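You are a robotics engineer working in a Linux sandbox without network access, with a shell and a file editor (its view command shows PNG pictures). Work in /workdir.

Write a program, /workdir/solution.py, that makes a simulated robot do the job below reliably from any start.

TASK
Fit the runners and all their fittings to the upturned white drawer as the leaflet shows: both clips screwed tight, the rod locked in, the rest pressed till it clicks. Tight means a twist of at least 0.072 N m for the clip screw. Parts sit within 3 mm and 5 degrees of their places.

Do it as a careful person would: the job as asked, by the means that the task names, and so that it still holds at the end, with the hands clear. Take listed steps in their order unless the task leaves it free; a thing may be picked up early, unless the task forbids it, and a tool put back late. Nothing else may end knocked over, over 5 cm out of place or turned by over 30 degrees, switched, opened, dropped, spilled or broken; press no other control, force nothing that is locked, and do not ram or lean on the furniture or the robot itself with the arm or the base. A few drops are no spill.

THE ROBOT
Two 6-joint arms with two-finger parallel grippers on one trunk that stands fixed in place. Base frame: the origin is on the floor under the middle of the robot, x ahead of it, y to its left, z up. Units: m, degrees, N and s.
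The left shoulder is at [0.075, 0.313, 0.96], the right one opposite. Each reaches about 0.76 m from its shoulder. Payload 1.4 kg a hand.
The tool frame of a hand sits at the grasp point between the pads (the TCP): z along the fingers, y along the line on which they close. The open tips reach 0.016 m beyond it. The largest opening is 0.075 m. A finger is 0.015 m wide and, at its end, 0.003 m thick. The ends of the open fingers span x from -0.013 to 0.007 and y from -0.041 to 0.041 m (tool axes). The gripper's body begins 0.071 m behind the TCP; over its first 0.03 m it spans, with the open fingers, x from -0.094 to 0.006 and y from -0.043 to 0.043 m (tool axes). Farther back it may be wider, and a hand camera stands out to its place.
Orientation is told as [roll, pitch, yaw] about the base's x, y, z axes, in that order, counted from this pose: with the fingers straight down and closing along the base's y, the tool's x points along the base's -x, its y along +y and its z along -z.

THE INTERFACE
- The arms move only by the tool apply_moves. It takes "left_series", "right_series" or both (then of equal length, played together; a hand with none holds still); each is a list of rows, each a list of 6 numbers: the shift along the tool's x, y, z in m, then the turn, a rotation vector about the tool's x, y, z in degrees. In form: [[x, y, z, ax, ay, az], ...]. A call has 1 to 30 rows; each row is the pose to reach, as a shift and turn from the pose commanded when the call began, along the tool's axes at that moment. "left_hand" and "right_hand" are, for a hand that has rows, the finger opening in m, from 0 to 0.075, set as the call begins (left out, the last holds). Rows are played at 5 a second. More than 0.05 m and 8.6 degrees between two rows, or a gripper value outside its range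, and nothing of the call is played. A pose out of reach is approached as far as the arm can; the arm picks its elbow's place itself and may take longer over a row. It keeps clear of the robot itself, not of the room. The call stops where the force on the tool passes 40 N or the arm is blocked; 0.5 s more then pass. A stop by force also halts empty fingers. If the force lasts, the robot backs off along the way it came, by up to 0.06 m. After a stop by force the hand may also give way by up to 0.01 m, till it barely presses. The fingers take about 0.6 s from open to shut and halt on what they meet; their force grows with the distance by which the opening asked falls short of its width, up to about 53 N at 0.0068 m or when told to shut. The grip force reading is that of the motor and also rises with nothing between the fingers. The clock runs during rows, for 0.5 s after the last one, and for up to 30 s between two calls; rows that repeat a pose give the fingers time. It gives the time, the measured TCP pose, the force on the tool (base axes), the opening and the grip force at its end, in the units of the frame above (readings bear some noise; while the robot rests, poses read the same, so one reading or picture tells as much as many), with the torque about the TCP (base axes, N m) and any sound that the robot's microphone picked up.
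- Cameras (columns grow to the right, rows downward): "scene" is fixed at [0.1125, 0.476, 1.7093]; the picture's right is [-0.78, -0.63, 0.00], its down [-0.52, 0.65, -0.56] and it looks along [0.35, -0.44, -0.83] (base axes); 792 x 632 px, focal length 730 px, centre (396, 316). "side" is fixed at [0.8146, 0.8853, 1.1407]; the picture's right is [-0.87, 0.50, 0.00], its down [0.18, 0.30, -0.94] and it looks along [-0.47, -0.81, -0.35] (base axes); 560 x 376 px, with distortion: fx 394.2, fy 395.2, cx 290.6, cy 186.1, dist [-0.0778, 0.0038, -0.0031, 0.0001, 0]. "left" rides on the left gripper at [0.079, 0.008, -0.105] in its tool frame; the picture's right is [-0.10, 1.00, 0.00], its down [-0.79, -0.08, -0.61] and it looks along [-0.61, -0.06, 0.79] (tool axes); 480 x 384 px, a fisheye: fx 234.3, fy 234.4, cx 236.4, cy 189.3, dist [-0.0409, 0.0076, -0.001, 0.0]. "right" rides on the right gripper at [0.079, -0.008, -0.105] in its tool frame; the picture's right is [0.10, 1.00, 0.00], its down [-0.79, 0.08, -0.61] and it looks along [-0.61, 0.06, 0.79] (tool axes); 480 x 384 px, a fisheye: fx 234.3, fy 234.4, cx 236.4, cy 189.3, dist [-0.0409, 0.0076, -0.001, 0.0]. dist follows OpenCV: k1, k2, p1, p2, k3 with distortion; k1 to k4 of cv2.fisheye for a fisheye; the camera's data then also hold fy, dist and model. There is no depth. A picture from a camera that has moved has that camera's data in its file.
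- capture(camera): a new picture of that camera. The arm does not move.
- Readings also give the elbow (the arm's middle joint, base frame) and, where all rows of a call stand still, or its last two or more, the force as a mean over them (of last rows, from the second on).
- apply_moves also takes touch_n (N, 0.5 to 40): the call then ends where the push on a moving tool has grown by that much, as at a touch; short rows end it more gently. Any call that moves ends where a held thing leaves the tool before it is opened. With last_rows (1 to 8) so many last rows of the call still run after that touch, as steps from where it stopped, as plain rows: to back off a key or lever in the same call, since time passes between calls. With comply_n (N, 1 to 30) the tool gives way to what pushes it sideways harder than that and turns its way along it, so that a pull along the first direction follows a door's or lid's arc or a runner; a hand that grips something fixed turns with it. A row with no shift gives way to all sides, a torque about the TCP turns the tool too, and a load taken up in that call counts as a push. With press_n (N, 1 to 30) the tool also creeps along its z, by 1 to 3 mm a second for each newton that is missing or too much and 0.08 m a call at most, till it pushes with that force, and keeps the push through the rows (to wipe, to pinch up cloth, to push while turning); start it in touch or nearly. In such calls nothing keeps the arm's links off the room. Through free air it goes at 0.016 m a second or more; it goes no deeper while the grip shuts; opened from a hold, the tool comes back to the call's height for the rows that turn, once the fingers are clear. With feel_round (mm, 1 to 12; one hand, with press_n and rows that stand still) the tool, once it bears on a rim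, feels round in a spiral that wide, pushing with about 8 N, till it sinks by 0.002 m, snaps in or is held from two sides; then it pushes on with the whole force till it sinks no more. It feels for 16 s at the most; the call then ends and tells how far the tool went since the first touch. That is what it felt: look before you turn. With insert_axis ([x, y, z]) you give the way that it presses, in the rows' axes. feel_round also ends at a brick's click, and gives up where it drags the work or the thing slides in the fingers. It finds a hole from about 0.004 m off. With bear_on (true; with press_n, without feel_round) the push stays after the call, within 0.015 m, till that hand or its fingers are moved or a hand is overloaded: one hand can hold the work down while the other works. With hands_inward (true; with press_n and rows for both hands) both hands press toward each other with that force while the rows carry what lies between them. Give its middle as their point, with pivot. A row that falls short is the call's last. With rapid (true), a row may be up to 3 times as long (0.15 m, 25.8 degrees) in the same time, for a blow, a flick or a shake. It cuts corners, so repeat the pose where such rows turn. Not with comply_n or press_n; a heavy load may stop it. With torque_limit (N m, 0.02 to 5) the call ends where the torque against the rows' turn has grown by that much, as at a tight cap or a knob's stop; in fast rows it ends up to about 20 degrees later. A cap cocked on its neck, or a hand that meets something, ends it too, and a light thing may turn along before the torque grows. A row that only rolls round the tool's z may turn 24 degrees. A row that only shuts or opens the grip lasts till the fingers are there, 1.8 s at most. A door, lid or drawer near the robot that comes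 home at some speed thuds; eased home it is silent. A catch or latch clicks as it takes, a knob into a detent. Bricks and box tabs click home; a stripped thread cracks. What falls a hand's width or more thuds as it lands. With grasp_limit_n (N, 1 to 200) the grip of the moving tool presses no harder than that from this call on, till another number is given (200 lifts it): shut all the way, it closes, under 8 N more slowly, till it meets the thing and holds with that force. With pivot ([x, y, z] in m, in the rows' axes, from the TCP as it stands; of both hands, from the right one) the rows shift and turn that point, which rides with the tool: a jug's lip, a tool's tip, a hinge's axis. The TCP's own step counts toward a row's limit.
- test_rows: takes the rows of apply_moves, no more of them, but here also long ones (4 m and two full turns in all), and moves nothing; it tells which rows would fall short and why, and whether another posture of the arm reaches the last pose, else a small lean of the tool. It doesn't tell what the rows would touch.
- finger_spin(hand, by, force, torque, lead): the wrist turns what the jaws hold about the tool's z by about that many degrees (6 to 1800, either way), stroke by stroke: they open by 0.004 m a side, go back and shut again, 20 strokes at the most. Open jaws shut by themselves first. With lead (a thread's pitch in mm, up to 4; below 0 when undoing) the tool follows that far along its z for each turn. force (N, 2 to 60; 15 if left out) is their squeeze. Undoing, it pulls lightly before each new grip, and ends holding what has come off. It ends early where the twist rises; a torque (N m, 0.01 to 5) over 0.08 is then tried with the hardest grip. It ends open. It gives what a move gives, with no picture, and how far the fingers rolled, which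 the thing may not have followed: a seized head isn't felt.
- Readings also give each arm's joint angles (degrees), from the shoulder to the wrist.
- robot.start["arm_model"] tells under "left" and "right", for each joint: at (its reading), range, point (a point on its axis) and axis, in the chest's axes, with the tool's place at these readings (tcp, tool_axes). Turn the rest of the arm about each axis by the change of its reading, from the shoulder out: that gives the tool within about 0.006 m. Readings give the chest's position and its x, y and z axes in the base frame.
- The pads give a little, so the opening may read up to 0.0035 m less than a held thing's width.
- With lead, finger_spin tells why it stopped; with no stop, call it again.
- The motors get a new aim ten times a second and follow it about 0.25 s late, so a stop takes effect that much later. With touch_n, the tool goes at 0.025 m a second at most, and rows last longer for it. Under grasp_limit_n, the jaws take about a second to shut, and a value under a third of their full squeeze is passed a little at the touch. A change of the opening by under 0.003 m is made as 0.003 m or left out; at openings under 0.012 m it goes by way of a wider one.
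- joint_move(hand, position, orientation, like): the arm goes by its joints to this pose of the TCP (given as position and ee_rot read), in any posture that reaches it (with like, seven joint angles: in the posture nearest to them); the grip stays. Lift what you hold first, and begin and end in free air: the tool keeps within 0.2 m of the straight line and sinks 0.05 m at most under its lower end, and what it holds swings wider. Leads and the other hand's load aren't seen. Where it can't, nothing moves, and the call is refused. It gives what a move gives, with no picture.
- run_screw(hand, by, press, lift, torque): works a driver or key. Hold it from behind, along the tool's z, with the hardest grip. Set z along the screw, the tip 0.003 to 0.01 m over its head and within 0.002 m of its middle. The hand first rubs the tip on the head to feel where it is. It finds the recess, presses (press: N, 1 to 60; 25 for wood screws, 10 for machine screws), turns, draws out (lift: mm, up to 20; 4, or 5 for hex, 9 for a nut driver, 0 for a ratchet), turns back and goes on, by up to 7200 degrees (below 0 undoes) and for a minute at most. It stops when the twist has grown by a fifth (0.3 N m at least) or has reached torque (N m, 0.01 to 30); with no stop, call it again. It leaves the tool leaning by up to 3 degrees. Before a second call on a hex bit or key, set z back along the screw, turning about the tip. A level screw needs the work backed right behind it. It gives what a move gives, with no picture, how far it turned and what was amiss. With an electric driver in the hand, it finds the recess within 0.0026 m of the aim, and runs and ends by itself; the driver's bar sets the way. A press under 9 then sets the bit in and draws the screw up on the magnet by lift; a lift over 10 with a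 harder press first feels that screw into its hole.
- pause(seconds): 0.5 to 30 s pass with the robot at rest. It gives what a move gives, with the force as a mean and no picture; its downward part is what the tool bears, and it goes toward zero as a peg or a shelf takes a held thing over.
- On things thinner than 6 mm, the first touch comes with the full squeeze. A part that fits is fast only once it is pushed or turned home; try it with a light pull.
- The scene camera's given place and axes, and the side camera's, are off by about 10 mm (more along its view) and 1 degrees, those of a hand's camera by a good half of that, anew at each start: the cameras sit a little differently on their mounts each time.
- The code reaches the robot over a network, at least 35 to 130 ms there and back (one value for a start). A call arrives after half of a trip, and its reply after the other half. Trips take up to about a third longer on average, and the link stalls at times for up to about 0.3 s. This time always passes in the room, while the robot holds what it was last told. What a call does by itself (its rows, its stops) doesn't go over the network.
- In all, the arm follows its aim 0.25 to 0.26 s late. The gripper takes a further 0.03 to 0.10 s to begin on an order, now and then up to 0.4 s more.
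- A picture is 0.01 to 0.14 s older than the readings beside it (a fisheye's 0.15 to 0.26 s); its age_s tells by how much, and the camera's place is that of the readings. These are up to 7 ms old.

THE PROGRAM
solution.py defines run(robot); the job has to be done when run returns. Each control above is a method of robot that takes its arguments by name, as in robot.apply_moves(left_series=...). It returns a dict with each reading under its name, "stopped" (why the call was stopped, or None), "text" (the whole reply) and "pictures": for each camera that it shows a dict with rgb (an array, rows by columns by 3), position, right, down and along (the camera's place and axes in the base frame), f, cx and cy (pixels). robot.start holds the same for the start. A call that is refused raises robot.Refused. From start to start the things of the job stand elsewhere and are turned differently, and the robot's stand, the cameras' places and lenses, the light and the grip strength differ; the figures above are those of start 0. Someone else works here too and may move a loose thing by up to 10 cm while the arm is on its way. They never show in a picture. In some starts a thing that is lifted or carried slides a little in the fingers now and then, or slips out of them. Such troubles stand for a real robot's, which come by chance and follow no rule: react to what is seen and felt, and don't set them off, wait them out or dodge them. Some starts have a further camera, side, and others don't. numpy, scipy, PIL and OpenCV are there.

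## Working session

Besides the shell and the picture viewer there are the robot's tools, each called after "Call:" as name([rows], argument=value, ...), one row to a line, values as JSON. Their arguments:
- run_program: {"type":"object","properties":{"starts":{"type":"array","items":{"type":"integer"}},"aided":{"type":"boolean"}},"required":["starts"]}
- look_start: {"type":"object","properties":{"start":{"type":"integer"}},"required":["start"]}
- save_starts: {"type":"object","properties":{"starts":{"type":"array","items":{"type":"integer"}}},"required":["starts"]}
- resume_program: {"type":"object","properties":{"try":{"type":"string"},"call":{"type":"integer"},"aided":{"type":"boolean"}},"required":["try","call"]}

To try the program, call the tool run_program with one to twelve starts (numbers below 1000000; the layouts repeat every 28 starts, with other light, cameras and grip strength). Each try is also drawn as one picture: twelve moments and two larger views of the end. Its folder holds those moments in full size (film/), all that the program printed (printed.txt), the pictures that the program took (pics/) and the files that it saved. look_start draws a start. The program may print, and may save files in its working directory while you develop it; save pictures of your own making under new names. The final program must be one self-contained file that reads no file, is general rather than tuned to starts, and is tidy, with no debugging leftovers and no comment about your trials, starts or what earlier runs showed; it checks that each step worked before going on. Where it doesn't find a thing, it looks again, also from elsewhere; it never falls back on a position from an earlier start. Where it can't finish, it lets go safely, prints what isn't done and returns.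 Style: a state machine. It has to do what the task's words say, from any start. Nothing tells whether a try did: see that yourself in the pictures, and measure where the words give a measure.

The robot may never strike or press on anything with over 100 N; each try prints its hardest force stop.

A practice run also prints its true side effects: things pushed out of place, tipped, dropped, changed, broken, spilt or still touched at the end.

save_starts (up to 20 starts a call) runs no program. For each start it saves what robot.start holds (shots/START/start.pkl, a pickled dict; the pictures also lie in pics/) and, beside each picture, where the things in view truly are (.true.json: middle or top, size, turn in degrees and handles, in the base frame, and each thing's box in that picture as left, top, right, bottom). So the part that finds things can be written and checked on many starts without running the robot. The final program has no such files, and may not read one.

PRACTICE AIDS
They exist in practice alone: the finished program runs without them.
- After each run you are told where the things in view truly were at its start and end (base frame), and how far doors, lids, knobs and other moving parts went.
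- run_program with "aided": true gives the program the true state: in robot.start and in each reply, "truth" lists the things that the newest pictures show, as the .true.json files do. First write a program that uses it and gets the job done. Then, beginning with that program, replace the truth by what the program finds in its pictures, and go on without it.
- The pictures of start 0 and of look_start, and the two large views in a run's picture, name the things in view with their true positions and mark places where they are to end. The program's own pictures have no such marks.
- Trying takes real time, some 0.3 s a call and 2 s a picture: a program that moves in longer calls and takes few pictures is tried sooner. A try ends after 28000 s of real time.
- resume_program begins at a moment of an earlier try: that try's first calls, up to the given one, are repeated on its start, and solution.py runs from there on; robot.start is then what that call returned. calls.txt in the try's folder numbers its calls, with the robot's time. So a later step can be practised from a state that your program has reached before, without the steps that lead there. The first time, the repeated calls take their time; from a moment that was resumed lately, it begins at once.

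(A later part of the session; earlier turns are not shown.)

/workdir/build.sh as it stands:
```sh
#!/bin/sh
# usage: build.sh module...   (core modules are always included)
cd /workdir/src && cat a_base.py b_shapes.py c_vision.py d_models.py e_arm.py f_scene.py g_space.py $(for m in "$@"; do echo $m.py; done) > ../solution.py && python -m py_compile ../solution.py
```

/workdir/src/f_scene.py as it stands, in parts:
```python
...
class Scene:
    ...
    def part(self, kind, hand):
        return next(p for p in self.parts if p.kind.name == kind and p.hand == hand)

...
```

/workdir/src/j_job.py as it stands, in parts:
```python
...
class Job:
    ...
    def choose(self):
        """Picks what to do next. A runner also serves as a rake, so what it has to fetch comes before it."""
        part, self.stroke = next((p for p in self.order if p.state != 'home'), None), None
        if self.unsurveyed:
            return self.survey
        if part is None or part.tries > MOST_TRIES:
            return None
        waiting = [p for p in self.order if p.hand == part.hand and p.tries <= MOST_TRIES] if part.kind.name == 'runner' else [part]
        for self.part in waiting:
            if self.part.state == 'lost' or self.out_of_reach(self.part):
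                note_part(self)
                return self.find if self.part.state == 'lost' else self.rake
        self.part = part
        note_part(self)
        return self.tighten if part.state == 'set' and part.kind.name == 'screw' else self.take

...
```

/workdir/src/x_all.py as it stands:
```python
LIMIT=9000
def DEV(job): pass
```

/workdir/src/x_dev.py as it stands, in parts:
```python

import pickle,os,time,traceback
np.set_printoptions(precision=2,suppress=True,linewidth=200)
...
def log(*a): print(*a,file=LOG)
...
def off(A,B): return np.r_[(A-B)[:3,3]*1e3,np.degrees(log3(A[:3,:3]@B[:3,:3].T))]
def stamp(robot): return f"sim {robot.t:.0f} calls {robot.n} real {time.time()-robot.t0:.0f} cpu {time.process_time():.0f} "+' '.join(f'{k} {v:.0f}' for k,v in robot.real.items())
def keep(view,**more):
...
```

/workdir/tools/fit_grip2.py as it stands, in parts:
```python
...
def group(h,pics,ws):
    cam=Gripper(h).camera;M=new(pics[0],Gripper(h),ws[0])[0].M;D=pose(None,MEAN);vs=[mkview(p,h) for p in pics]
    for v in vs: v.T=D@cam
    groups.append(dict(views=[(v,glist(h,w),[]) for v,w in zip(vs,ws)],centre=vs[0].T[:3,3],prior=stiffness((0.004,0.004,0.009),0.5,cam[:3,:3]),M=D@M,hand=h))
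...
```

```bash
cd /workdir && python - <<'E'
s=open('src/j_job.py').read()
s=s.replace("""        for self.part in waiting:
            if self.part.state == 'lost'""","""        for self.part in [p for p in self.order if p.state == 'lost' and p.hint is not None] + waiting:
            if self.part.state == 'lost'""")
open('src/j_job.py','w').write(s)
E
sed -i 's/LIMIT=9000/LIMIT=2700/' src/x_all.py
python - <<'E'
s=open('/workdir/src/x_dev.py').read()
s=s.replace("cpu {time.process_time():.0f} ","cpu {time.process_time():.0f} rss {resource.getrusage(0).ru_maxrss//1024} ").replace("import pickle,os,time,traceback","import pickle,os,time,traceback,resource")
open('/workdir/src/x_dev.py','w').write(s)
E
sh build.sh i_find h_grasp j_job x_dev x_run x_all; for d in runs/*; do echo $d $(stat -c '%w' $d | cut -c12-19) $(stat -c '%y' $d/printed.txt | cut -c12-19); done | tail -n 42; free -m; head -20 src/a_base.py; (timeout 100 python tools/fake.py 3 >/dev/null 2>&1 & sleep 95; ps -o rss,cmd -C python)
```

```text
runs/014_start10 17:18:50 17:18:51
runs/014_start122 17:19:31 17:19:31
runs/014_start150 17:18:53 17:18:53
runs/014_start38 17:18:52 17:18:52
runs/014_start66 17:18:51 17:18:51
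runs/014_start94 17:19:30 17:19:30
runs/015_start196 18:09:35 18:11:28
runs/015_start197 18:11:15 18:12:58
runs/015_start198 18:11:11 18:13:01
runs/015_start199 18:11:05 18:13:08
runs/015_start200 18:10:18 18:11:48
runs/015_start201 18:11:05 18:12:48
runs/015_start202 18:09:38 18:11:33
runs/015_start203 18:09:36 18:11:17
runs/015_start204 18:10:15 18:12:11
runs/015_start205 18:09:32 18:11:37
runs/015_start206 18:10:21 18:11:55
runs/015_start207 18:10:17 18:12:24
runs/016_start196 18:14:32 18:14:32
runs/017_start53 18:46:56 18:47:24
runs/017_start55 18:46:56 18:47:22
runs/017_start66 18:46:50 18:47:18
runs/017_start83 18:46:50 18:47:18
runs/018_start53 18:58:18 19:24:26
runs/018_start55 18:58:18 19:22:17
runs/018_start66 18:58:18 19:11:57
runs/018_start83 18:58:16 19:15:00
runs/019_start55 19:29:18 19:29:19
runs/020_start66 19:37:03 19:37:04
runs/021_start66 19:41:25 19:42:41
runs/022_start53 19:47:07 19:47:07
runs/022_start66 19:47:11 19:47:11
runs/023_start53 20:03:34 20:03:34
runs/024_start1 20:35:49 20:57:53
runs/024_start30 20:35:53 20:54:20
runs/024_start33 20:35:54 20:49:07
runs/024_start4 20:35:54 20:46:55
runs/025_start1 21:00:45 21:00:45
runs/025_start30 21:00:44 21:00:44
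runs/025_start33 21:00:43 21:00:44
runs/026_start1 21:04:46 21:04:47
runs/026_start30 21:04:47 21:04:47
               total        used        free      shared  buff/cache   available
Mem:            3984         361        3620          13         228        3623
Swap:              0           0           0
import math
import re

import cv2
import numpy as np
from scipy.spatial import ConvexHull
from scipy.spatial.transform import Rotation

MM = 1e-3
EX, EY, EZ = np.eye(3)
DOWN = np.diag([-1.0, 1.0, -1.0])


# ---------------------------------------------------------------- rigid motions

def vec(*values):
    return np.array(values, float)


def unit(v):
  RSS CMDstat: cannot statx 'runs/003_start15/printed.txt': No such file or directory
```

Call:
run_program(starts=[0,3,4,14,15,19,22,25], aided=true)

```text
start 0: the program crashed; ended at 2711 s after 1116 calls; force stops 0; side effects: none; picture: runs/027_start0/film.png
truly, at the start (base frame, m): left locking clip middle [0.388, 0.34, 0.741], turned -90.0 degrees; right locking clip middle [0.388, -0.23, 0.741], turned -90.0 degrees; pinion rod middle [0.503, 0.451, 0.756], turned 0.0 degrees; clip screw middle [0.368, 0.4, 0.739], turned -90.0 degrees; release lever middle [0.7, 0.24, 0.727], turned -86.0 degrees; height wheel middle [0.423, 0.4, 0.739], turned -90.0 degrees; left runner middle [0.503, 0.267, 0.754], turned -90.0 degrees; end buffer middle [0.691, 0.403, 0.728], turned 44.0 degrees; soft close damper middle [0.568, 0.33, 0.743], turned -90.0 degrees; white rod bearing middle [0.701, 0.15, 0.731], turned -22.0 degrees; rod lock middle [0.608, 0.385, 0.74], turned -90.0 degrees; clip screw middle [0.368, -0.29, 0.739], turned -90.0 degrees; release lever middle [0.472,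 -0.23, 0.743], turned -90.0 degrees; height wheel middle [0.423, -0.29, 0.739], turned -90.0 degrees; right runner middle [0.503, -0.157, 0.754], turned -90.0 degrees; end buffer middle [0.696, -0.283, 0.728], turned -33.0 degrees
truly, at the end (base frame, m): left locking clip middle [0.414, 0.126, 0.808], turned -90.0 degrees; right locking clip middle [0.415, -0.018, 0.808], turned -90.0 degrees; pinion rod middle [0.503, 0.451, 0.756], turned 0.0 degrees; clip screw middle [0.403, 0.127, 0.81], turned -85.0 degrees; release lever middle [0.735, 0.333, 0.727], turned -169.0 degrees; height wheel middle [0.426, 0.138, 0.819], turned -89.0 degrees; left runner middle [0.482, 0.279, 0.751], turned -109.0 degrees; end buffer middle [0.764, 0.518, 0.728], turned -112.0 degrees; soft close damper middle [0.568, 0.33, 0.743], turned -91.0 degrees; white rod bearing middle [0.689, 0.535, 0.731], turned 5.0 degrees; rod lock middle [0.608, 0.385, 0.74], turned -90.0 degrees; clip screw middle [0.403, -0.017, 0.81], turned 147.0 degrees; release lever middle [0.428, -0.004, 0.823], turned -90.0 degrees; height wheel middle [0.427, -0.03, 0.819], turned -90.0 degrees; right runner middle [0.508, -0.059, 0.821], turned -90.0 degrees; end buffer middle [0.408, -0.059, 0.831], turned 88.0 degrees
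Traceback (most recent call last):
  File "solution.py", line 2846, in run
    job.finish();note('END',stamp(robot))
    ~~~~~~~~~~^^
  File "solution.py", line 2752, in finish
    self.go(self.arm.rest, WIDEST)
    ~~~~~~~^^^^^^^^^^^^^^^^^^^^^^^
  File "solution.py", line 2145, in go
    raise Trouble
<run_path>.Trouble

start 3: the program ran to its end; ended at 2883 s after 1383 calls; force stops 2, the hardest at 40 N; side effects: none; picture: runs/027_start3/film.png
truly, at the start (base frame, m): left locking clip middle [0.684, 0.045, 0.738], turned 55.0 degrees; right locking clip middle [0.388, -0.4, 0.741], turned -90.0 degrees; pinion rod middle [0.503, 0.28, 0.756], turned 0.0 degrees; clip screw middle [0.368, 0.23, 0.739], turned -90.0 degrees; release lever middle [0.472, 0.17, 0.743], turned -90.0 degrees; height wheel middle [0.436, 0.324, 0.728], turned -152.0 degrees; left runner middle [0.503, 0.097, 0.754], turned -90.0 degrees; end buffer middle [0.692, 0.222, 0.728], turned 124.0 degrees; soft close damper middle [0.569, 0.16, 0.743], turned -90.0 degrees; white rod bearing middle [0.57, 0.327, 0.736], turned 89.0 degrees; rod lock middle [0.608, 0.215, 0.74], turned -90.0 degrees; release lever middle [0.472, -0.4, 0.743], turned -90.0 degrees; height wheel middle [0.423, -0.46, 0.739], turned -90.0 degrees; right runner middle [0.503, -0.327, 0.754], turned -90.0 degrees; end buffer middle [0.414, -0.56, 0.731], turned -92.0 degrees; soft close damper middle [0.692, -0.504, 0.728], turned 137.0 degrees
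truly, at the end (base frame, m): left locking clip middle [0.798, 0.383, 0.728], turned 58.0 degrees; right locking clip middle [0.414, -0.188, 0.808], turned -90.0 degrees; pinion rod middle [0.503, 0.28, 0.756], turned 0.0 degrees; clip screw middle [0.368, 0.23, 0.739], turned -90.0 degrees; release lever middle [0.474, 0.169, 0.743], turned -90.0 degrees; height wheel middle [0.436, 0.324, 0.728], turned -152.0 degrees; left runner middle [0.508, -0.002, 0.821], turned -90.0 degrees; end buffer middle [0.852, 0.341, 0.728], turned -167.0 degrees; soft close damper middle [0.504, -0.002, 0.832], turned -90.0 degrees; white rod bearing middle [0.567, 0.332, 0.731], turned -90.0 degrees; rod lock middle [0.61, 0.215, 0.74], turned -90.0 degrees; release lever middle [0.427, -0.174, 0.823], turned -90.0 degrees; height wheel middle [0.426, -0.2, 0.819], turned -30.0 degrees; right runner middle [0.508, -0.23, 0.821], turned -90.0 degrees; end buffer middle [0.414, -0.56, 0.731], turned -92.0 degrees; soft close damper middle [0.642, -0.606, 0.728], turned 162.0 degrees
left: ['left clip', 'left buffer', 'right damper', 'right buffer', 'right bearing', 'left bearing', 'rod', 'right lock', 'left lock'] troubles 3 sim 2882 calls 1383 real 3867 cpu 248 rs

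start 4: the program ran to its end; ended at 2905 s after 1393 calls; force stops 1, the hardest at 43 N; side effects: none; picture: runs/027_start4/film.png
truly, at the start (base frame, m): left locking clip middle [0.238, 0.17, 0.741], turned -90.0 degrees; right locking clip middle [0.238, -0.4, 0.741], turned -90.0 degrees; pinion rod middle [0.353, 0.28, 0.756], turned 0.0 degrees; clip screw middle [0.218, 0.23, 0.739], turned -90.0 degrees; release lever middle [0.322, 0.17, 0.743], turned -90.0 degrees; height wheel middle [0.273, 0.23, 0.739], turned -90.0 degrees; left runner middle [0.353, 0.097, 0.754], turned -90.0 degrees; end buffer middle [0.418, 0.329, 0.728], turned 139.0 degrees; soft close damper middle [0.419, 0.16, 0.743], turned -90.0 degrees; white rod bearing middle [0.544, 0.117, 0.731], turned -5.0 degrees; rod lock middle [0.458, 0.215, 0.74], turned -90.0 degrees; clip screw middle [0.218, -0.46, 0.739], turned -90.0 degrees; release lever middle [0.322, -0.4, 0.743], turned -90.0 degrees; height wheel middle [0.273, -0.46, 0.739], turned -90.0 degrees; right runner middle [0.353, -0.327, 0.754], turned -90.0 degrees; end buffer middle [0.207, -0.56, 0.731], turned -96.0 degrees
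truly, at the end (base frame, m): left locking clip middle [0.257, -0.048, 0.811], turned -88.0 degrees; right locking clip middle [0.263, -0.191, 0.817], turned -88.0 degrees; pinion rod middle [0.354, 0.28, 0.756], turned 0.0 degrees; clip screw middle [0.268, 0.183, 0.741], turned 179.0 degrees; release lever middle [0.323, 0.17, 0.743], turned -90.0 degrees; height wheel middle [0.274, 0.23, 0.739], turned -90.0 degrees; left runner middle [0.353, 0.097, 0.754], turned -90.0 degrees; end buffer middle [0.418, 0.329, 0.728], turned 139.0 degrees; soft close damper middle [0.419, 0.159, 0.743], turned -90.0 degrees; white rod bearing middle [0.544, 0.117, 0.731], turned -5.0 degrees; rod lock middle [0.459, 0.214, 0.74], turned -90.0 degrees; clip screw middle [0.251, -0.192, 0.82], turned 121.0 degrees; release lever middle [0.322, -0.4, 0.743], turned -90.0 degrees; height wheel middle [0.273, -0.46, 0.739], turned -90.0 degrees; right runner middle [0.353, -0.328, 0.754], turned -90.0 degrees; end buffer middle [0.207, -0.56, 0.731], turned -96.0 degrees
left: ['right screw', 'left screw', 'left lever', 'left wheel', 'right lever', 'right wheel', 'right runner', 'left runner', 'left damper', 'left buffer', 'right damper', 'right buffer', 'right bearing', 'left bearing', 'rod', 'right lock', 'left lock'] troubles 2 sim 2905 calls 1393 real 4552 cpu 320 rs

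start 14: the program ran to its end; ended at 2766 s after 1331 calls; force stops 0; side effects: none; picture: runs/027_start14/film.png
truly, at the start (base frame, m): left locking clip middle [0.238, 0.37, 0.741], turned -90.0 degrees; right locking clip middle [0.238, -0.2, 0.741], turned -90.0 degrees; pinion rod middle [0.353, 0.48, 0.756], turned 0.0 degrees; clip screw middle [0.168, 0.415, 0.723], turned -107.0 degrees; release lever middle [0.542, 0.37, 0.727], turned 172.0 degrees; height wheel middle [0.17, 0.468, 0.73], turned 167.0 degrees; left runner middle [0.353, 0.297, 0.754], turned -90.0 degrees; end buffer middle [0.306, 0.546, 0.728], turned -157.0 degrees; soft close damper middle [0.419, 0.36, 0.743], turned -90.0 degrees; white rod bearing middle [0.393, 0.415, 0.746], turned -90.0 degrees; rod lock middle [0.458, 0.415, 0.74], turned -90.0 degrees; clip screw middle [0.218, -0.26, 0.739], turned -90.0 degrees; release lever middle [0.322, -0.2, 0.743], turned -90.0 degrees; height wheel middle [0.273, -0.26, 0.739], turned -90.0 degrees; right runner middle [0.353, -0.127, 0.754], turned -90.0 degrees; end buffer middle [0.539, -0.193, 0.728], turned 103.0 degrees
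truly, at the end (base frame, m): left locking clip middle [0.265, 0.156, 0.808], turned -89.0 degrees; right locking clip middle [0.265, 0.012, 0.808], turned -90.0 degrees; pinion rod middle [0.353, 0.48, 0.756], turned 0.0 degrees; clip screw middle [0.166, 0.419, 0.723], turned 45.0 degrees; release lever middle [0.278, 0.142, 0.823], turned -89.0 degrees; height wheel middle [0.277, 0.168, 0.819], turned 50.0 degrees; left runner middle [0.358, 0.198, 0.821], turned -90.0 degrees; end buffer middle [0.258, 0.197, 0.831], turned -123.0 degrees; soft close damper middle [0.354, 0.198, 0.832], turned -90.0 degrees; white rod bearing middle [0.393, 0.415, 0.746], turned -90.0 degrees; rod lock middle [0.458, 0.415, 0.74], turned -90.0 degrees; clip screw middle [0.253, 0.012, 0.81], turned -152.0 degrees; release lever middle [0.278, 0.026, 0.823], turned -90.0 degrees; height wheel middle [0.277, 0.0, 0.819], turned -93.0 degrees; right runner middle [0.358, -0.03, 0.821], turned -90.0 degrees; end buffer middle [0.258, -0.03, 0.831], turned -120.0 degrees
left: ['left screw', 'right buffer', 'right bearing', 'left bearing', 'rod', 'right lock', 'left lock'] troubles 3 sim 2766 calls 1331 real 3684 cpu 222 rs

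start 15: the program ran to its end; ended at 2748 s after 1267 calls; force stops 2, the hardest at 40 N; side effects: none; picture: runs/027_start15/film.png
truly, at the start (base frame, m): left locking clip middle [0.238, 0.27, 0.741], turned -90.0 degrees; right locking clip middle [0.238, -0.3, 0.741], turned -90.0 degrees; pinion rod middle [0.353, 0.38, 0.756], turned 0.0 degrees; clip screw middle [0.218, 0.33, 0.739], turned -90.0 degrees; release lever middle [0.322, 0.27, 0.743], turned -90.0 degrees; height wheel middle [0.278, 0.431, 0.731], turned -2.0 degrees; left runner middle [0.561, 0.352, 0.733], turned -178.0 degrees; end buffer middle [0.328, 0.33, 0.741], turned -90.0 degrees; soft close damper middle [0.419, 0.26, 0.743], turned -90.0 degrees; white rod bearing middle [0.393, 0.315, 0.746], turned -90.0 degrees; rod lock middle [0.458, 0.315, 0.74], turned -90.0 degrees; clip screw middle [0.218, -0.36, 0.739], turned -90.0 degrees; release lever middle [0.322, -0.3, 0.743], turned -90.0 degrees; height wheel middle [0.273, -0.36, 0.739], turned -90.0 degrees; right runner middle [0.353, -0.227, 0.754], turned -90.0 degrees; end buffer middle [0.374, -0.457, 0.728], turned 48.0 degrees
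truly, at the end (base frame, m): left locking clip middle [0.264, 0.058, 0.808], turned -90.0 degrees; right locking clip middle [0.264, -0.087, 0.808], turned -91.0 degrees; pinion rod middle [0.453, -0.012, 0.828], turned -91.0 degrees; clip screw middle [0.252, 0.058, 0.81], turned -158.0 degrees; release lever middle [0.277, 0.043, 0.823], turned -90.0 degrees; height wheel middle [0.276, 0.07, 0.819], turned -168.0 degrees; left runner middle [0.325, 0.221, 0.751], turned -102.0 degrees; end buffer middle [0.328, 0.33, 0.741], turned -90.0 degrees; soft close damper middle [0.419, 0.26, 0.743], turned -90.0 degrees; white rod bearing middle [0.393, 0.315, 0.746], turned -90.0 degrees; rod lock middle [0.261, 0.286, 0.745], turned -89.0 degrees; release lever middle [0.278, -0.073, 0.823], turned -89.0 degrees; height wheel middle [0.276, -0.099, 0.819], turned 76.0 degrees; right runner middle [0.357, -0.128, 0.821], turned -90.0 degrees; end buffer middle [0.257, -0.128, 0.831], turned -101.0 degrees; soft close damper middle [0.353, -0.128, 0.832], turned -90.0 degrees
left: ['right screw', 'left runner', 'left lock'] troubles 3 sim 2748 calls 1267 real 4244 cpu 196 rs

start 19: the program ran to its end; ended at 2764 s after 1261 calls; force stops 0; side effects: none; picture: runs/027_start19/film.png
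truly, at the start (base frame, m): left locking clip middle [0.338, 0.37, 0.741], turned -90.0 degrees; right locking clip middle [0.338, -0.2, 0.741], turned -90.0 degrees; pinion rod middle [0.453, 0.48, 0.756], turned 0.0 degrees; clip screw middle [0.318, 0.43, 0.739], turned -90.0 degrees; release lever middle [0.422, 0.37, 0.743], turned -90.0 degrees; height wheel middle [0.373, 0.43, 0.739], turned -90.0 degrees; left runner middle [0.453, 0.297, 0.754], turned -90.0 degrees; end buffer middle [0.428, 0.528, 0.728], turned -83.0 degrees; soft close damper middle [0.519, 0.36, 0.743], turned -90.0 degrees; white rod bearing middle [0.387, 0.535, 0.731], turned 71.0 degrees; rod lock middle [0.643, 0.448, 0.727], turned -177.0 degrees; clip screw middle [0.318, -0.26, 0.739], turned -90.0 degrees; release lever middle [0.422, -0.2, 0.743], turned -90.0 degrees; height wheel middle [0.373, -0.26, 0.739], turned -90.0 degrees; right runner middle [0.453, -0.127, 0.754], turned -90.0 degrees; end buffer middle [0.477, -0.358, 0.728], turned -9.0 degrees
truly, at the end (base frame, m): left locking clip middle [0.365, 0.158, 0.808], turned -90.0 degrees; right locking clip middle [0.365, 0.013, 0.808], turned -90.0 degrees; pinion rod middle [0.552, 0.085, 0.839], turned -90.0 degrees; clip screw middle [0.354, 0.157, 0.81], turned 112.0 degrees; release lever middle [0.378, 0.144, 0.823], turned -90.0 degrees; height wheel middle [0.377, 0.17, 0.819], turned -165.0 degrees; left runner middle [0.459, 0.199, 0.821], turned -90.0 degrees; end buffer middle [0.359, 0.199, 0.831], turned 101.0 degrees; soft close damper middle [0.454, 0.199, 0.832], turned -90.0 degrees; white rod bearing middle [0.553, 0.199, 0.835], turned 90.0 degrees; rod lock middle [0.643, 0.448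, 0.727], turned -177.0 degrees; release lever middle [0.378, 0.027, 0.823], turned -90.0 degrees; height wheel middle [0.377, 0.001, 0.819], turned 60.0 degrees; right runner middle [0.458, -0.029, 0.821], turned -90.0 degrees; end buffer middle [0.358, -0.029, 0.832], turned -72.0 degrees; soft close damper middle [0.454, -0.029, 0.832], turned -90.0 degrees
left: ['right buffer', 'rod', 'right lock', 'left lock'] troubles 7 sim 2764 calls 1261 real 4432 cpu 184 rs

start 22: the program ran to its end; ended at 2718 s after 1157 calls; force stops 0; side effects: dr buffer0 on the floor; picture: runs/027_start22/film.png
truly, at the start (base frame, m): left locking clip middle [0.288, 0.22, 0.741], turned -90.0 degrees; right locking clip middle [0.288, -0.35, 0.741], turned -90.0 degrees; pinion rod middle [0.403, 0.33, 0.756], turned 0.0 degrees; clip screw middle [0.268, 0.28, 0.739], turned -90.0 degrees; release lever middle [0.372, 0.22, 0.743], turned -90.0 degrees; height wheel middle [0.438, 0.38, 0.731], turned 179.0 degrees; left runner middle [0.403, 0.147, 0.754], turned -90.0 degrees; end buffer middle [0.216, 0.257, 0.728], turned -117.0 degrees; soft close damper middle [0.469, 0.21, 0.743], turned -90.0 degrees; white rod bearing middle [0.597, 0.001, 0.731], turned 129.0 degrees; rod lock middle [0.508, 0.265, 0.74], turned -90.0 degrees; clip screw middle [0.268, -0.41, 0.739], turned -90.0 degrees; release lever middle [0.372, -0.35, 0.743], turned -90.0 degrees; height wheel middle [0.218, -0.332, 0.728], turned -17.0 degrees; right runner middle [0.403, -0.277, 0.754], turned -90.0 degrees; end buffer middle [0.216, -0.372, 0.728], turned 15.0 degrees
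truly, at the end (base frame, m): left locking clip middle [0.314, 0.008, 0.808], turned -90.0 degrees; right locking clip middle [0.314, -0.136, 0.808], turned -90.0 degrees; pinion rod middle [0.403, 0.331, 0.756], turned 0.0 degrees; clip screw middle [0.303, 0.008, 0.81], turned 140.0 degrees; release lever middle [0.327, -0.006, 0.823], turned -90.0 degrees; height wheel middle [0.326, 0.02, 0.819], turned 28.0 degrees; left runner middle [0.374, 0.163, 0.758], turned -90.0 degrees; end buffer middle [0.163, 0.267, 0.01], turned -41.0 degrees; soft close damper middle [0.469, 0.21, 0.743], turned -90.0 degrees; white rod bearing middle [0.597, 0.001, 0.731], turned 129.0 degrees; rod lock middle [0.508, 0.265, 0.74], turned -90.0 degrees; clip screw middle [0.303, -0.136, 0.81], turned -164.0 degrees; release lever middle [0.327, -0.122, 0.823], turned -90.0 degrees; height wheel middle [0.326, -0.148, 0.819], turned -51.0 degrees; right runner middle [0.389, -0.295, 0.751], turned 59.0 degrees; end buffer middle [0.3, -0.567, 0.728], turned -68.0 degrees
left: ['right runner', 'left runner', 'left damper', 'left buffer', 'left bearing', 'rod', 'right lock', 'left lock'] troubles 0 sim 2718 calls 1157 real 4249 cpu 271 rs

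start 25: the program ran to its end; ended at 2710 s after 1274 calls; force stops 0; side effects: none; picture: runs/027_start25/film.png
truly, at the start (base frame, m): left locking clip middle [0.338, 0.32, 0.741], turned -90.0 degrees; right locking clip middle [0.338, -0.25, 0.741], turned -90.0 degrees; pinion rod middle [0.453, 0.43, 0.756], turned 0.0 degrees; clip screw middle [0.318, 0.38, 0.739], turned -90.0 degrees; release lever middle [0.422, 0.32, 0.743], turned -90.0 degrees; height wheel middle [0.373, 0.38, 0.739], turned -90.0 degrees; left runner middle [0.453, 0.247, 0.754], turned -90.0 degrees; end buffer middle [0.375, 0.476, 0.728], turned 89.0 degrees; soft close damper middle [0.519, 0.31, 0.743], turned -90.0 degrees; white rod bearing middle [0.539, 0.487, 0.731], turned 98.0 degrees; rod lock middle [0.558, 0.365, 0.74], turned -90.0 degrees; clip screw middle [0.318, -0.31, 0.739], turned -90.0 degrees; release lever middle [0.422, -0.25, 0.743], turned -90.0 degrees; height wheel middle [0.269, -0.297, 0.729], turned 82.0 degrees; right runner middle [0.453, -0.177, 0.754], turned -90.0 degrees; end buffer middle [0.428, -0.31, 0.741], turned -90.0 degrees
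truly, at the end (base frame, m): left locking clip middle [0.365, 0.108, 0.808], turned -91.0 degrees; right locking clip middle [0.364, -0.036, 0.808], turned -90.0 degrees; pinion rod middle [0.552, 0.035, 0.839], turned -90.0 degrees; clip screw middle [0.353, 0.108, 0.81], turned -158.0 degrees; release lever middle [0.378, 0.094, 0.823], turned -90.0 degrees; height wheel middle [0.377, 0.12, 0.819], turned 150.0 degrees; left runner middle [0.458, 0.149, 0.821], turned -90.0 degrees; end buffer middle [0.358, 0.15, 0.832], turned 143.0 degrees; soft close damper middle [0.454, 0.149, 0.832], turned -90.0 degrees; white rod bearing middle [0.552, 0.149, 0.835], turned 90.0 degrees; rod lock middle [0.558, 0.365, 0.74], turned -90.0 degrees; release lever middle [0.377, -0.022, 0.823], turned -91.0 degrees; height wheel middle [0.376, -0.048, 0.819], turned 2.0 degrees; right runner middle [0.458, -0.078, 0.821], turned -90.0 degrees; end buffer middle [0.358, -0.078, 0.831], turned 44.0 degrees; soft close damper middle [0.453, -0.078, 0.832], turned -90.0 degrees
left: ['left buffer', 'right lock', 'left lock'] troubles 3 sim 2710 calls 1274 real 3938 cpu 196 rs
```

```bash
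cd /workdir; awk 'NR%10==1' /tmp/mem.txt | tr '\n' ';'; echo; grep -h END runs/027*/log.txt | head -3; cat > tools/brief.py <<'E'
"""one line per part: time, events.  usage: brief.py rundir..."""
import sys,re
for d in sys.argv[1:]:
    print('#',d);cur=None;out='';t0=0
    def flush(t):
        if cur: print(f'{t0:5d} +{t-t0:<4d}{cur}:',re.sub(r'(.)\1{3,}',lambda m:m.group(1)+str(len(m.group(0))),out))
    for l in open(d+'/log.txt'):
        m=re.match(r'\s*(\d+) (\S+) ?(.*)',l)
        if not m: continue
        t,k,r=int(m[1]),m[2],m[3]
        if k=='==':
            w=r.split();n=' '.join(w[:1 if w[0]=='rod' else 2]);st=w[1 if w[0]=='rod' else 2]
            if n!=cur: flush(t);cur,out,t0=n,'',t
            out+=' '+{'slot':'S','loose':'L','lost':'?','set':'='}[st]
        elif k=='take': out+='N' if 'NONE' in r else 'R' if 'ROUGH' in r else 't'
        elif k=='dab': out+='.'
        elif k=='push': out+='P' if 'snap' in r or 'click' in r else 'p'
        elif k=='laid': out+='_'
        elif k=='shut': out+='g' if float(r.split()[0])>0.003 else '0'
        elif k=='stroke': out+='s' if 'True' in r else 'x'
        elif k=='twist': out+='T'
        elif k=='check': out+='c'
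        elif k=='swept': out+='~'
        elif k=='rake': out+='k'
        elif k=='pull': out+='u'
        elif k=='TROUBLE': out+='!'
        elif k=='GIVE': out+='#'
    flush(t)
E
python tools/brief.py runs/027_start{19,25,15,14}
```

```text
22:50:21 347 1.20;23:00:21 1999 0.06;23:10:22 1998 0.30;23:20:22 2031 0.42;23:30:22 2119 1.38;23:40:22 2059 1.17;23:50:22 2179 0.62;00:00:23 1240 0.08;
 2766 END sim 2766 calls 1331 real 3684 cpu 222 rss 324 apply_moves 2947 capture 501
 2748 END sim 2748 calls 1267 real 4244 cpu 196 rss 405 apply_moves 3668 capture 369
 2764 END sim 2764 calls 1261 real 4432 cpu 184 rss 354 apply_moves 3898 capture 335
# runs/027_start19
  104 +42  left clip:  Stg.pc
  146 +45  right clip:  Stg.pc
  191 +287 right screw:  Stg..c =sssxTs12xT
  478 +303 left screw:  St! Stg.c =sssxTs12xT
  781 +37  left lever:  Stg.Pc
  818 +43  left wheel:  Stg..Pc
  861 +46  right lever:  Stg.Pc
  907 +38  right wheel:  Stg.Pc
  945 +55  right runner:  Stg...pPc
 1000 +62  left runner:  St! Stg.pPc
 1062 +33  left damper:  Stg.Pc
 1095 +103 left buffer:  Ltg_ Ltg.Pc
 1198 +57  right damper:  Stg...Pc
 1255 +832 right buffer:  Lt ? Lt0 ? Ltg_ Lt ? Ltg_ Ltg.4p!! Lt ? LN ? LR! LR ?! ?#
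 2087 +125 right bearing:  Ltg_ Ltg.5pPc
 2212 +259 left bearing:  Lt! Ltg_ Lt ? Lt ? Ltg_ Ltg.5pPc
 2471 +293 rod:  Stg..p..pc ? =tgpu...pc ? =tgpu..p
# runs/027_start25
  109 +41  left clip:  Stg.pc
  150 +54  right clip:  Stg..pc
  204 +226 right screw:  Stg..c =s13xT
  430 +226 left screw:  Stg..c =s13xT
  656 +35  left lever:  Stg.Pc
  691 +39  left wheel:  Stg.Pc
  730 +47  right lever:  Stg.Pc
  777 +213 right wheel:  Lt ? Ltg.25ppPc
  990 +43  right runner:  Stg.pPc
 1033 +49  left runner:  Stg.pPc
 1082 +33  left damper:  Stg.Pc
 1115 +1226left buffer:  Ltg.9p!! Lt ? LR ? Lt0 ? LN ?! ? LN ? ?#
 2341 +38  right damper:  Stg.Pc
 2379 +41  right buffer:  Stg.Pc
 2420 +82  right bearing:  Ltg_ Ltg.pPc
 2502 +107 left bearing:  Ltg_ Ltg.pPc
 2609 +47  rod:  Stg.pc
 2656 +54  right lock:  Stg.P
# runs/027_start15
  101 +41  left clip:  Stg.pc
  142 +45  right clip:  Stg.pc
  187 +630 right screw:  Stg.!_ Lt ? Ltg_ Ltg_ Lt ? Ltg_ Ltg_ Ltg_ LR ? LRg_ Lt ? Ltg_ LRg_ LRg_ Ltg_ LR#
  817 +248 left screw:  Stg.c =s16xT
 1065 +34  left lever:  Stg.Pc
 1099 +70  left wheel:  Ltg.6Pc
 1169 +58  right lever:  Stg...Pc
 1227 +58  right wheel:  Stg.4pPc
 1285 +41  right runner:  Stg.pPc
 1326 +369 left runner:  LRg_ LR ? LR ? LR ? LRg_ LR ? LRg_ LR ? LRg_ LR ? LRg_ LR ? LRg_ LR#
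 1695 +266 right damper:  Ltg.14_ Ltg_ Ltg_ Ltg..pPc
 1961 +131 right buffer:  LRg_ Ltg.9pPc
 2092 +78  right bearing:  Stg.p4c =tgppPc
 2170 +59  rod:  Stg..pc
 2229 +66  right lock:  Stg...Pc
 2295 +453 left lock:  Stg.14!! Ltg.7p4.11p4_
# runs/027_start14
  105 +54  left clip:  Stg...pc
  159 +49  right clip:  Stg.pc
  208 +227 right screw:  Stg.c =s14xT
  435 +1244left screw:  ? LN ?! ?! ? ? ? ?#
 1679 +336 left lever:  Lt ? Lktg~...pc ? Ltg_ Ltg_ Ltg.5Pc
 2015 +245 left wheel:  LR ? Lktg~...pc ? Ltg_ Ltg.pPc
 2260 +46  right lever:  Stg.Pc
 2306 +35  right wheel:  Stg.Pc
 2341 +45  right runner:  Stg.pPc
 2386 +57  left runner:  Stg.pPc
 2443 +49  left damper:  Stg...pPc
 2492 +77  left buffer:  Ltg...Pc =tgPc
 2569 +48  right damper:  Stg.Pc
 2617 +149 right buffer:  St ? Ltg_ Ltg.7pP
```

```bash
cd /workdir && python tools/brief.py runs/027_start{0,3,4,22}; cat > tools/lg.sh <<'E'
#!/bin/sh
# lg.sh run_start t0 t1 [extra exclusion]
awk -v a=$2 -v b=$3 '{t=$1; if ($1 ~ /^#/) {t=substr($2,3)} } t+0>=a && t+0<=b' /workdir/runs/$1/log.txt | grep -v " go [0-9]* 0$\|view \|cover${4:+\\|$4}" | sed 's/-0\.0/0/g; s/\.0\b//g' | cut -c1-170
E
chmod +x tools/lg.sh; tools/lg.sh 027_start19 1255 1760 | head -90
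```

```text
# runs/027_start0
  168 +52  left clip:  Stg.pc
  220 +52  right clip:  Stg.pc
  272 +240 right screw:  Stg.c =s13xT
  512 +288 left screw:  Stg.c =s5xTs5xTxT
  800 +26  left lever:  Lktg!
  826 +9   left runner:  ?
  835 +37  left lever:  Lkt
  872 +10  left runner:  ?
  882 +85  left lever:  Lktg~!
  967 +34  left runner:  ?
 1001 +11  left buffer:  ?
 1012 +10  left lever:  Lkt
 1022 +24  left runner:  ?
 1046 +35  left lever:  Lkt
 1081 +21  left runner:  ?
 1102 +92  left lever:  Lktg~_
 1194 +11  left buffer:  ?
 1205 +29  left lever:  Lkt
 1234 +11  left runner:  ?
 1245 +11  left lever:  Lkt
 1256 +11  left runner:  ?
 1267 +26  left lever:  Lkt
 1293 +10  left runner:  ?
 1303 +110 left lever:  LN ? LN ? LN ? LN ? LN ? LN ? LN ? LN ? LN ? LN ? LN#
 1413 +60  left wheel:  Stg...Pc
 1473 +49  right lever:  Stg..Pc
 1522 +36  right wheel:  Stg.Pc
 1558 +88  right bearing:  Lktg~.pc
 1646 +145 right buffer:  ? Lktg~.pc ? LkN ?
 1791 +61  right bearing:  LkN ? LkN ? LkN ?
 1852 +52  right runner:  Stg.pPc
 1904 +162 left buffer:  Lkt! Lktg~_ ? LkN ? LkN ? LkN ?
 2066 +97  left bearing:  Lktg~!
 2163 +23  left runner:  ?
 2186 +41  left bearing:  ? Lkt
 2227 +22  left runner:  ?
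 2249 +38  left bearing:  Lktg!
 2287 +15  left runner:  ?
 2302 +104 left bearing:  Lktg~_ ?
 2406 +96  left runner:  LR ? LRg_ Lt ?#
 2502 +54  right damper:  St! Stg.Pc
 2556 +151 right buffer:  LR ? LRg_ Ltg..P
# runs/027_start3
  127 +93  left clip:  Lktg~..pc
  220 +14  left buffer:  ?
  234 +147 left clip:  Lktg~.13pc
  381 +20  left buffer:  ?
  401 +483 left clip:  Lkt Lktg~.pc ? LR0 ? Lkt Lktg~..pc ? LkN ? LR! LR! LR0 ? LN ? LN ? LN ? LN ? LN ?#
  884 +54  right clip:  St! Stg.pc
  938 +258 right screw:  Stg.c =s11xTsssxT
 1196 +36  right lever:  Stg.Pc
 1232 +33  right wheel:  Stg.Pc
 1265 +213 right damper:  Lktg~.4pc ? Lktg~.pc ?
 1478 +52  right runner:  Stg...pPc
 1530 +73  left runner:  Stg...pPc
 1603 +68  left damper:  Stg.p4..Pc
 1671 +1211left buffer:  Lt ? LN ? ? LN ? LN ?
# runs/027_start4
   74 +46  left clip:  Stg.pc
  120 +48  right clip:  Stg.pc
  168 +1734right screw:  Stg.4c =s8xTsss ? ?! ? ? ? ?#
 1902 +1003left screw:  Stg.28_ Lt ? Ltg_ Ltg_ LRg_ Lt ? Ltg_ Ltg.28_ Ltg.28_
# runs/027_start22
  113 +44  left clip:  Stg.pc
  157 +61  right clip:  Stg..pc
  218 +217 right screw:  Stg...c =s12xT
  435 +248 left screw:  Stg..c =s15xT
  683 +38  left lever:  Stg.pPc
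  721 +227 left wheel:  Ltg.14_ Ltg.Pc
  948 +57  right lever:  Stg..Pc
 1005 +175 right wheel:  Lktg~.14_
 1180 +22  right runner:  ?
 1202 +15  right buffer:  ?
 1217 +86  right wheel:  Lktg~_
 1303 +21  right runner:  ?
 1324 +14  right buffer:  ?
 1338 +85  right wheel:  Lktg~_
 1423 +11  right buffer:  ?
 1434 +34  right wheel:  Lkt
 1468 +20  right runner:  ?
 1488 +240 right wheel:  Lktg~_ ? Ltg_ Ltg...Pc
 1728 +795 right runner:  Ltg_ LRg_ LRg_ LRg_ ? LR ? LRg_ ? Lt ? LRg_ ? LR ? LRg_ ? LRg_#
 2523 +195 left buffer:  Lktg~.14_
 1255 check 0.59 [0.2 0.5 -1 0.3 0.6 0.1] (snap) 
 1255 == right buffer loose 0 #541 [24.1 -442.5 7.5] tilt 90
 1255 take R 0.9/9.7 w21 o35 lean0f cz0 tip [3.9 -1 3.5] c [0 0 1] 
 1262 hover 0.61 True [-0.6 -0.4 -0.1 0 -0.1 -1.2] tilt 90/91 ERR[-0.5 0.1 -0.6]
 1273 reach 3 [-0.4 4.3 14] [3 -15 -6.6 15.2 1 -5.1]
 1277 == right buffer lost 1 #549 [23.5 -442.9 7.4] tilt 90
 1285 sighting ((right buffer 0.72)) 0.12 tilt 89/91 ERR[-0.1 0.4 -0.2]
 1285 spot [25.1 -443.9 7] -0.7 right buffer
 1285 == right buffer loose 2 #555 [23.9 -442.6 7.8] tilt 89
 1285 take R 2.3/11.6 w14 o42 lean15c cz0 tip [-2.9 -1.3 7] c [0 0 -1] 
 1293 hover 0.44 True [0.9 0.2 -0.2 0.1 0.4 -2.3] tilt 90/91 ERR[0.9 0.5 -0.4]
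 1299 reach 1 [0 -0.8 0.7] [4.1 -8.5 -5.6 11.5 3.9 -3.7]
 1301 shut 0 0.014 43.8
 1305 == right buffer lost 3 #562 [24.9 -442.5 7.6] tilt 90
 1314 sighting ((right buffer 0.71)) 0.11 tilt 180/180 ERR[0.2 0.6 0.4]
 1314 spot [27.1 -438.7 7] -0.3 right buffer
 1314 == right buffer loose 4 #568 [27.2 -439.4 10.4] tilt 180
 1314 take R 3/18.2 w15 o30 lean30c cz0 tip [-7.4 0 3.9] c [0 1 0] 
 1323 hover 0.73 True [0.4 0.4 -0.4 -0.2 -0.1 0.3] tilt 179/180 ERR[0.6 0.9 0]
 1333 reach 3 [-0.6 -0.1 -0.7] [4.1 -9.3 -3.7 9.8 4.1 -3.4]
 1334 shut 0.0126 0.01549 56.9
 1334 held 0.5 0.5 15 [-0.2 -0.1 0 -0.1 0.2 0] tilt 179/179 ERR[0.9 0.7 -0.9]
 1337 leave (False lean30c cz0 [-90 -300 32] tilt 180)
 1340 held 0.32 0.7 30 [-4.2 0.4 3.8 0 1.6 0.2] tilt 178/179 ERR[1.9 -4.3 -2.3]
 1351 laid [-89.7 -305.7 29] TRUE([-92 -303 28] 46 180)
 1358 sighting ((right buffer 0.87)) 0.08 tilt 180/180 ERR[0.5 0.5 0.5]
 1358 == right buffer loose 5 #587 [-91.5 -302.5 28.5] tilt 180
 1358 take R 0.8/9.7 w16 o30 lean60c cz0 tip [-3.9 0 6.1] c [0 1 0] 
 1365 hover 0.75 True [0.2 -1.3 0.4 0.9 -0.4 -0.2] tilt 179/180 ERR[0.7 -0.8 0.9]
 1383 reach 6 [0.8 0 2.9] [3.4 -17.3 3.4 11.2 2.8 -6.9]
 1388 == right buffer lost 6 #599 [-91.3 -303.8 28.9] tilt 179
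 1399 sighting ((right buffer 0.92)) 0.18 tilt 179/180 ERR[0.5 0.2 0.4]
 1399 spot [-91.1 -303.1 25] -0.9 right buffer
 1399 == right buffer loose 7 #605 [-91.5 -302.8 28.4] tilt 179
 1399 take R 0.6/10.3 w15 o30 lean30f cz0 tip [-1.2 0 8.9] c [0 1 0] 
 1399 go 4 5
 1411 hover 0.84 True [-0.1 0.1 0.7 0 0.1 0] tilt 179/180 ERR[0.4 0.3 1.1]
 1419 reach 2 [-1 -0.6 -1] [3.2 -14.3 3.3 11.5 3.7 -5.7]
 1420 shut 0.0129 0.01548 56.8
 1420 held 0.51 0.51 17 [-0.2 -0.1 -0.1 0 0.1 -0.1] tilt 179/178 ERR[0.6 0.8 -0.9]
 1423 leave (False lean60c cz0 [-117.5 -225.7 25.8] tilt 90)
 1430 held 0.82 0.82 17 [-0.1 -0.1 -0.1 0 0.1 0] tilt 91/91 ERR[-0.2 -0.2 0]
 1443 laid [-113.1 -226.9 26.4] TRUE([-112 -226 26] -119 91)
 1443 go 5 45
 1452 sighting ((right buffer 0.8)) 0.15 tilt 91/91 ERR[0 0.1 -0.2]
 1452 == right buffer loose 8 #624 [-112 -225.9 25.8] tilt 91
 1452 take R 0.7/2.9 w16 o30 lean31f cz0 tip [1.6 0 7.9] c [0 1 0] 
 1456 hover 0.79 True [-0.4 0.1 -0.3 0 0.1 0.3] tilt 91/91 ERR[-0.4 0.3 -0.5]
 1467 reach 3 [-1 -0.6 -1.2] [3.3 -13.1 2.4 9.7 4.7 -3.2]
 1468 shut 0.0129 0.01566 57.1
 1468 held 0.68 0.68 34 [-0.6 0.1 -0.3 0 -0.3 0] tilt 90/92 ERR[-0.3 0 -2.5]
 1471 leave (True lean60c cz0 [-95 -114 107] tilt 0)
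 1476 held 0.69 0.69 34 [0.1 0.1 0.1 0 -0.1 0] tilt 1/2 ERR[1.2 -0.7 -0.6]
 1483 dab [0 0 0] [0 -2.1 6.4 -1.6 -0.2 -0.2] TRUE([-97 -116 117] -98 2)
 1488 dab [0 0.7 0] [-0.8 0 6.4 -0.6 0.5 0.3] TRUE([-98 -114 117] -98 2)
 1488 held 0.85 0.85 24 [0 0 0 0 0 0] tilt 0/2 ERR[2.5 0.3 0.1]
 1494 dab [0.8 1 0] [-0.5 1.5 6.5 -1.1 0.3 0.4] TRUE([-97 -113 117] -98 3)
 1501 dab [1.1 0.3 0] [0.3 1.5 2 -0.2 0.2 0.2] TRUE([-96 -114 112] -98 2)
   #646 t=1503 apply_moves {'right hand out of reach, approached as far as the arm can': "row 7 (row 7: the arm would meet the robot's body; short by 0.029 m and 7 degree
 1503 push 17 [-1.1 -0.4 -0.7 0.5 0.3 -0.1] [7.4 3.8 1.2] () TRUE([-96 -114 112] -98 2)
 1503 held 0.92 0.92 8 [0.2 0 0.1 0 0.1 0.1] tilt 1/2 ERR[1.9 0.3 -0.3]
   #649 t=1505 apply_moves {'right hand out of reach, approached as far as the arm can': "row 1 (row 1: the arm would meet the robot's body; short by 0.011 m and 3 degree
 1505 TROUBLE press Trouble() (press release rise)
   #651 t=1508 apply_moves {'right hand out of reach, approached as far as the arm can': "row 3 (row 3: the arm would meet the robot's body; short by 0.006 m and 1 degree
 1513 == right buffer loose 11 #653 [-94.2 -113.9 111.9] tilt 1
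 1513 take R 0.5/0.6 w16 o30 lean10c cz0 tip [1.7 0 3.3] c [0 1 0] 
 1516 hover 0.85 None [-0.3 0.2 -0.5 -0.1 -0.1 0.1] tilt 1/0 ERR[1.5 0.3 -0.6]
 1535 reach 6 [-13.6 -9.7 -0.5] [3.5 -12.3 1.8 10.7 4.2 -4]
 1539 == right buffer lost 12 #665 [-94.5 -113.7 111.4] tilt 1
 1554 sighting ((right buffer 0.54)) 0.02 tilt 90
 1560 sighting ((right buffer 0.36)) 0.02 tilt 90
 1560 spot [33.2 -133.2 105] 2.9 None
 1574 sighting ((right buffer 0.73)) 0.09 tilt 90/0 ERR[37.1 52.7 -19.2]
 1574 spot [-52.8 -68.5 92] 2 right buffer
 1574 == right buffer loose 13 #683 [-58.9 -61.3 92.8] tilt 90
 1574 take NONE
 1574 == right buffer lost 14 #683 [-58.9 -61.3 92.8] tilt 90
 1596 sighting ((right buffer 0.22)) 0.08 tilt 90/0 ERR[-18.7 17.9 -3.2]
 1596 spot [-106.8 -50 92] -0.2 None
 1603 sighting ((right buffer 0.35)) 0.01 tilt 90/0 ERR[-23.4 -28.6 -83]
 1607 sighting ((right buffer 0.33)) 0.01 tilt 90/0 ERR[-23.4 -28.6 -83]
 1607 spot [-91.9 -132.8 105] 1.6 None
 1616 sighting ((right buffer 0.41)) 0.02 tilt 112/0 ERR[29 15.6 -17]
 1620 sighting ((right buffer 0.37)) 0.04 tilt 90/0 ERR[28.2 18.3 -19.2]
 1620 spot [-56.5 -93.8 92] 3.8 None
 1627 sighting ((right buffer 0.58)) 0.03 tilt 90/0 ERR[30.8 52.6 -19.2]
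 1632 sighting ((right buffer 0.48)) 0.01 tilt 180/0 ERR[38.5 53.3 -17]
 1637 sighting ((right buffer 0.48)) 0.02 tilt 90/0 ERR[37.3 56 -19.5]
 1637 spot [-56.8 -70.9 92] 4.2 right buffer
 1637 == right buffer loose 15 #711 [-58.7 -58 92.5] tilt 90
```

```bash
cd /workdir && for s in 19 25 14 15; do echo "# $s"; grep -h "^   #" runs/027_start$s/log.txt | grep -v "'heard'\|torque\|twist" | cut -c1-260 | sed 's/hand out of reach, approached as far as the arm can//; s/apply_moves//' | head -12; done; grep " reach \|TROUBLE" runs/027_start19/log.txt | awk '$1<1300' | awk 'NR%4==0 || /TROUBLE/' | cut -c1-100 | tail -n 18
```

```text
# 19
   #185 t=434  {'stopped': 'stopped in row 10 (right hand): the held thing left the tool; the commanded pose is now the measured one', 'stopped in row 10 (right hand)': 'the held thing left the tool; the commanded pose is now the measured one'}
   #205 t=481  {'right ': 'row 11 (row 11: joint 4 at its end (1 is at the shoulder); short by 0.012 m and 0.0 degrees)'}
   #308 t=756  {'stopped': 'stopped in row 10 (left hand): the held thing left the tool; the commanded pose is now the measured one', 'stopped in row 10 (left hand)': 'the held thing left the tool; the commanded pose is now the measured one'}
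   #425 t=1008  {'right ': 'row 1 (row 1: joint 4 at its end (1 is at the shoulder); short by 0.007 m and 1.0 degrees)'}
   #646 t=1503  {'right ': "row 7 (row 7: the arm would meet the robot's body; short by 0.029 m and 7.0 degrees)"}
   #649 t=1505  {'right ': "row 1 (row 1: the arm would meet the robot's body; short by 0.011 m and 3.0 degrees)"}
   #651 t=1508  {'right ': "row 3 (row 3: the arm would meet the robot's body; short by 0.006 m and 1.0 degrees)"}
   #712 t=1647  {'right ': 'row 14 (row 14: joint 4 at its end (1 is at the shoulder); short by 0.02 m and 3.0 degrees)'}
   #845 t=1900  {'right ': 'row 12 (row 12: joint 4 at its end (1 is at the shoulder); short by 0.021 m and 2.0 degrees)'}
   #1005 t=2220  {'right ': 'row 1 (row 1: joint 4 at its end (1 is at the shoulder); short by 0.008 m and 1.0 degrees)'}
# 25
   #498 t=1193  {'left ': "row 7 (row 7: the arm would meet the robot's body; short by 0.015 m and 3.0 degrees)"}
   #501 t=1195  {'left ': "row 1 (row 1: the arm would meet the robot's body; short by 0.005 m and 1.0 degrees)"}
   #503 t=1197  {'left ': "row 1 (row 1: the arm would meet the robot's body; short by 0.003 m and 0.0 degrees)"}
   #729 t=1634  {'left ': "row 16 (row 16: the arm would meet the robot's body; short by 0.008 m and 0.0 degrees)"}
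# 14
   #11 t=22  {'right ': "row 11 (row 11: the arm would meet the robot's body; short by 0.007 m and 1.0 degrees)"}
   #320 t=688  {'right ': "row 14 (row 14: the arm would meet the robot's body; short by 0.004 m and 0.0 degrees)"}
   #376 t=791  {'left ': "row 5 (row 5: the arm would meet the robot's body; short by 0.004 m and 8.0 degrees)"}
# 15
   #107 t=212  {'stopped': 'stopped in row 3 (right hand): the force on the tool passed its limit at 40 N (the readings are from after the stop); the commanded pose is now the measured one', 'stopped in row 3 (right hand)': 'the force on the tool pa
   #471 t=1038  {'stopped': 'stopped in row 8 (left hand): the held thing left the tool; the commanded pose is now the measured one', 'stopped in row 8 (left hand)': 'the held thing left the tool; the commanded pose is now the measured one'}
   #1139 t=2463  {'left ': "row 1 (row 1: the arm can't take that pose from this posture; short by 0.0 m and 4.0 degrees)"}
   #1141 t=2466  {'stopped': 'stopped in row 3 (left hand): the force on the tool passed its limit at 40 N (the readings are from after the stop); the commanded pose is now the measured one', 'stopped in row 3 (left hand)': 'the force on the tool pa
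  237 reach 0 [0.3 0.7 1.6] [0.2 0.4 0.7 1.5 0.3 0.0]
  289 reach 1 [-0.0 0.3 1.2] [0.7 0.8 -2.8 3.7 2.0 -0.0]
  339 reach 0 [-1.3 -0.3 1.3] [1.1 -0.2 -4.7 5.7 2.9 0.5]
  379 reach 0 [-0.9 0.2 0.2] [1.3 0.3 -5.8 6.6 3.7 0.9]
  419 reach 0 [-0.8 -0.0 0.7] [1.5 0.1 -5.0 5.8 4.1 1.5]
  481 TROUBLE grasp Trouble() (grasp use)
  502 reach 0 [-0.4 0.0 0.1] [-0.2 1.1 1.7 0.4 -0.8 0.9]
  581 reach 0 [-0.4 -0.0 -0.4] [-0.3 0.5 2.8 -0.5 -1.0 -0.0]
  643 reach 0 [-0.0 -0.6 -0.5] [-0.2 0.4 3.2 -0.6 -1.0 -0.9]
  686 reach 0 [1.2 0.5 0.7] [0.7 0.2 3.1 -0.7 -0.6 -0.2]
  730 reach 0 [-0.1 1.4 -0.2] [1.0 -0.3 4.1 -1.1 -0.4 0.4]
  794 reach 2 [0.1 -0.6 0.1] [0.2 0.1 3.6 -1.3 -1.4 -0.0]
  959 reach 1 [-0.2 1.0 -0.4] [3.1 -10.3 -4.8 9.8 3.9 -4.4]
 1008 TROUBLE grasp Trouble() (grasp use go)
 1120 reach 6 [-0.0 -1.7 1.3] [1.8 3.0 -0.2 3.0 -1.6 1.8]
 1299 reach 1 [-0.0 -0.8 0.7] [4.1 -8.5 -5.6 11.5 3.9 -3.7]
```

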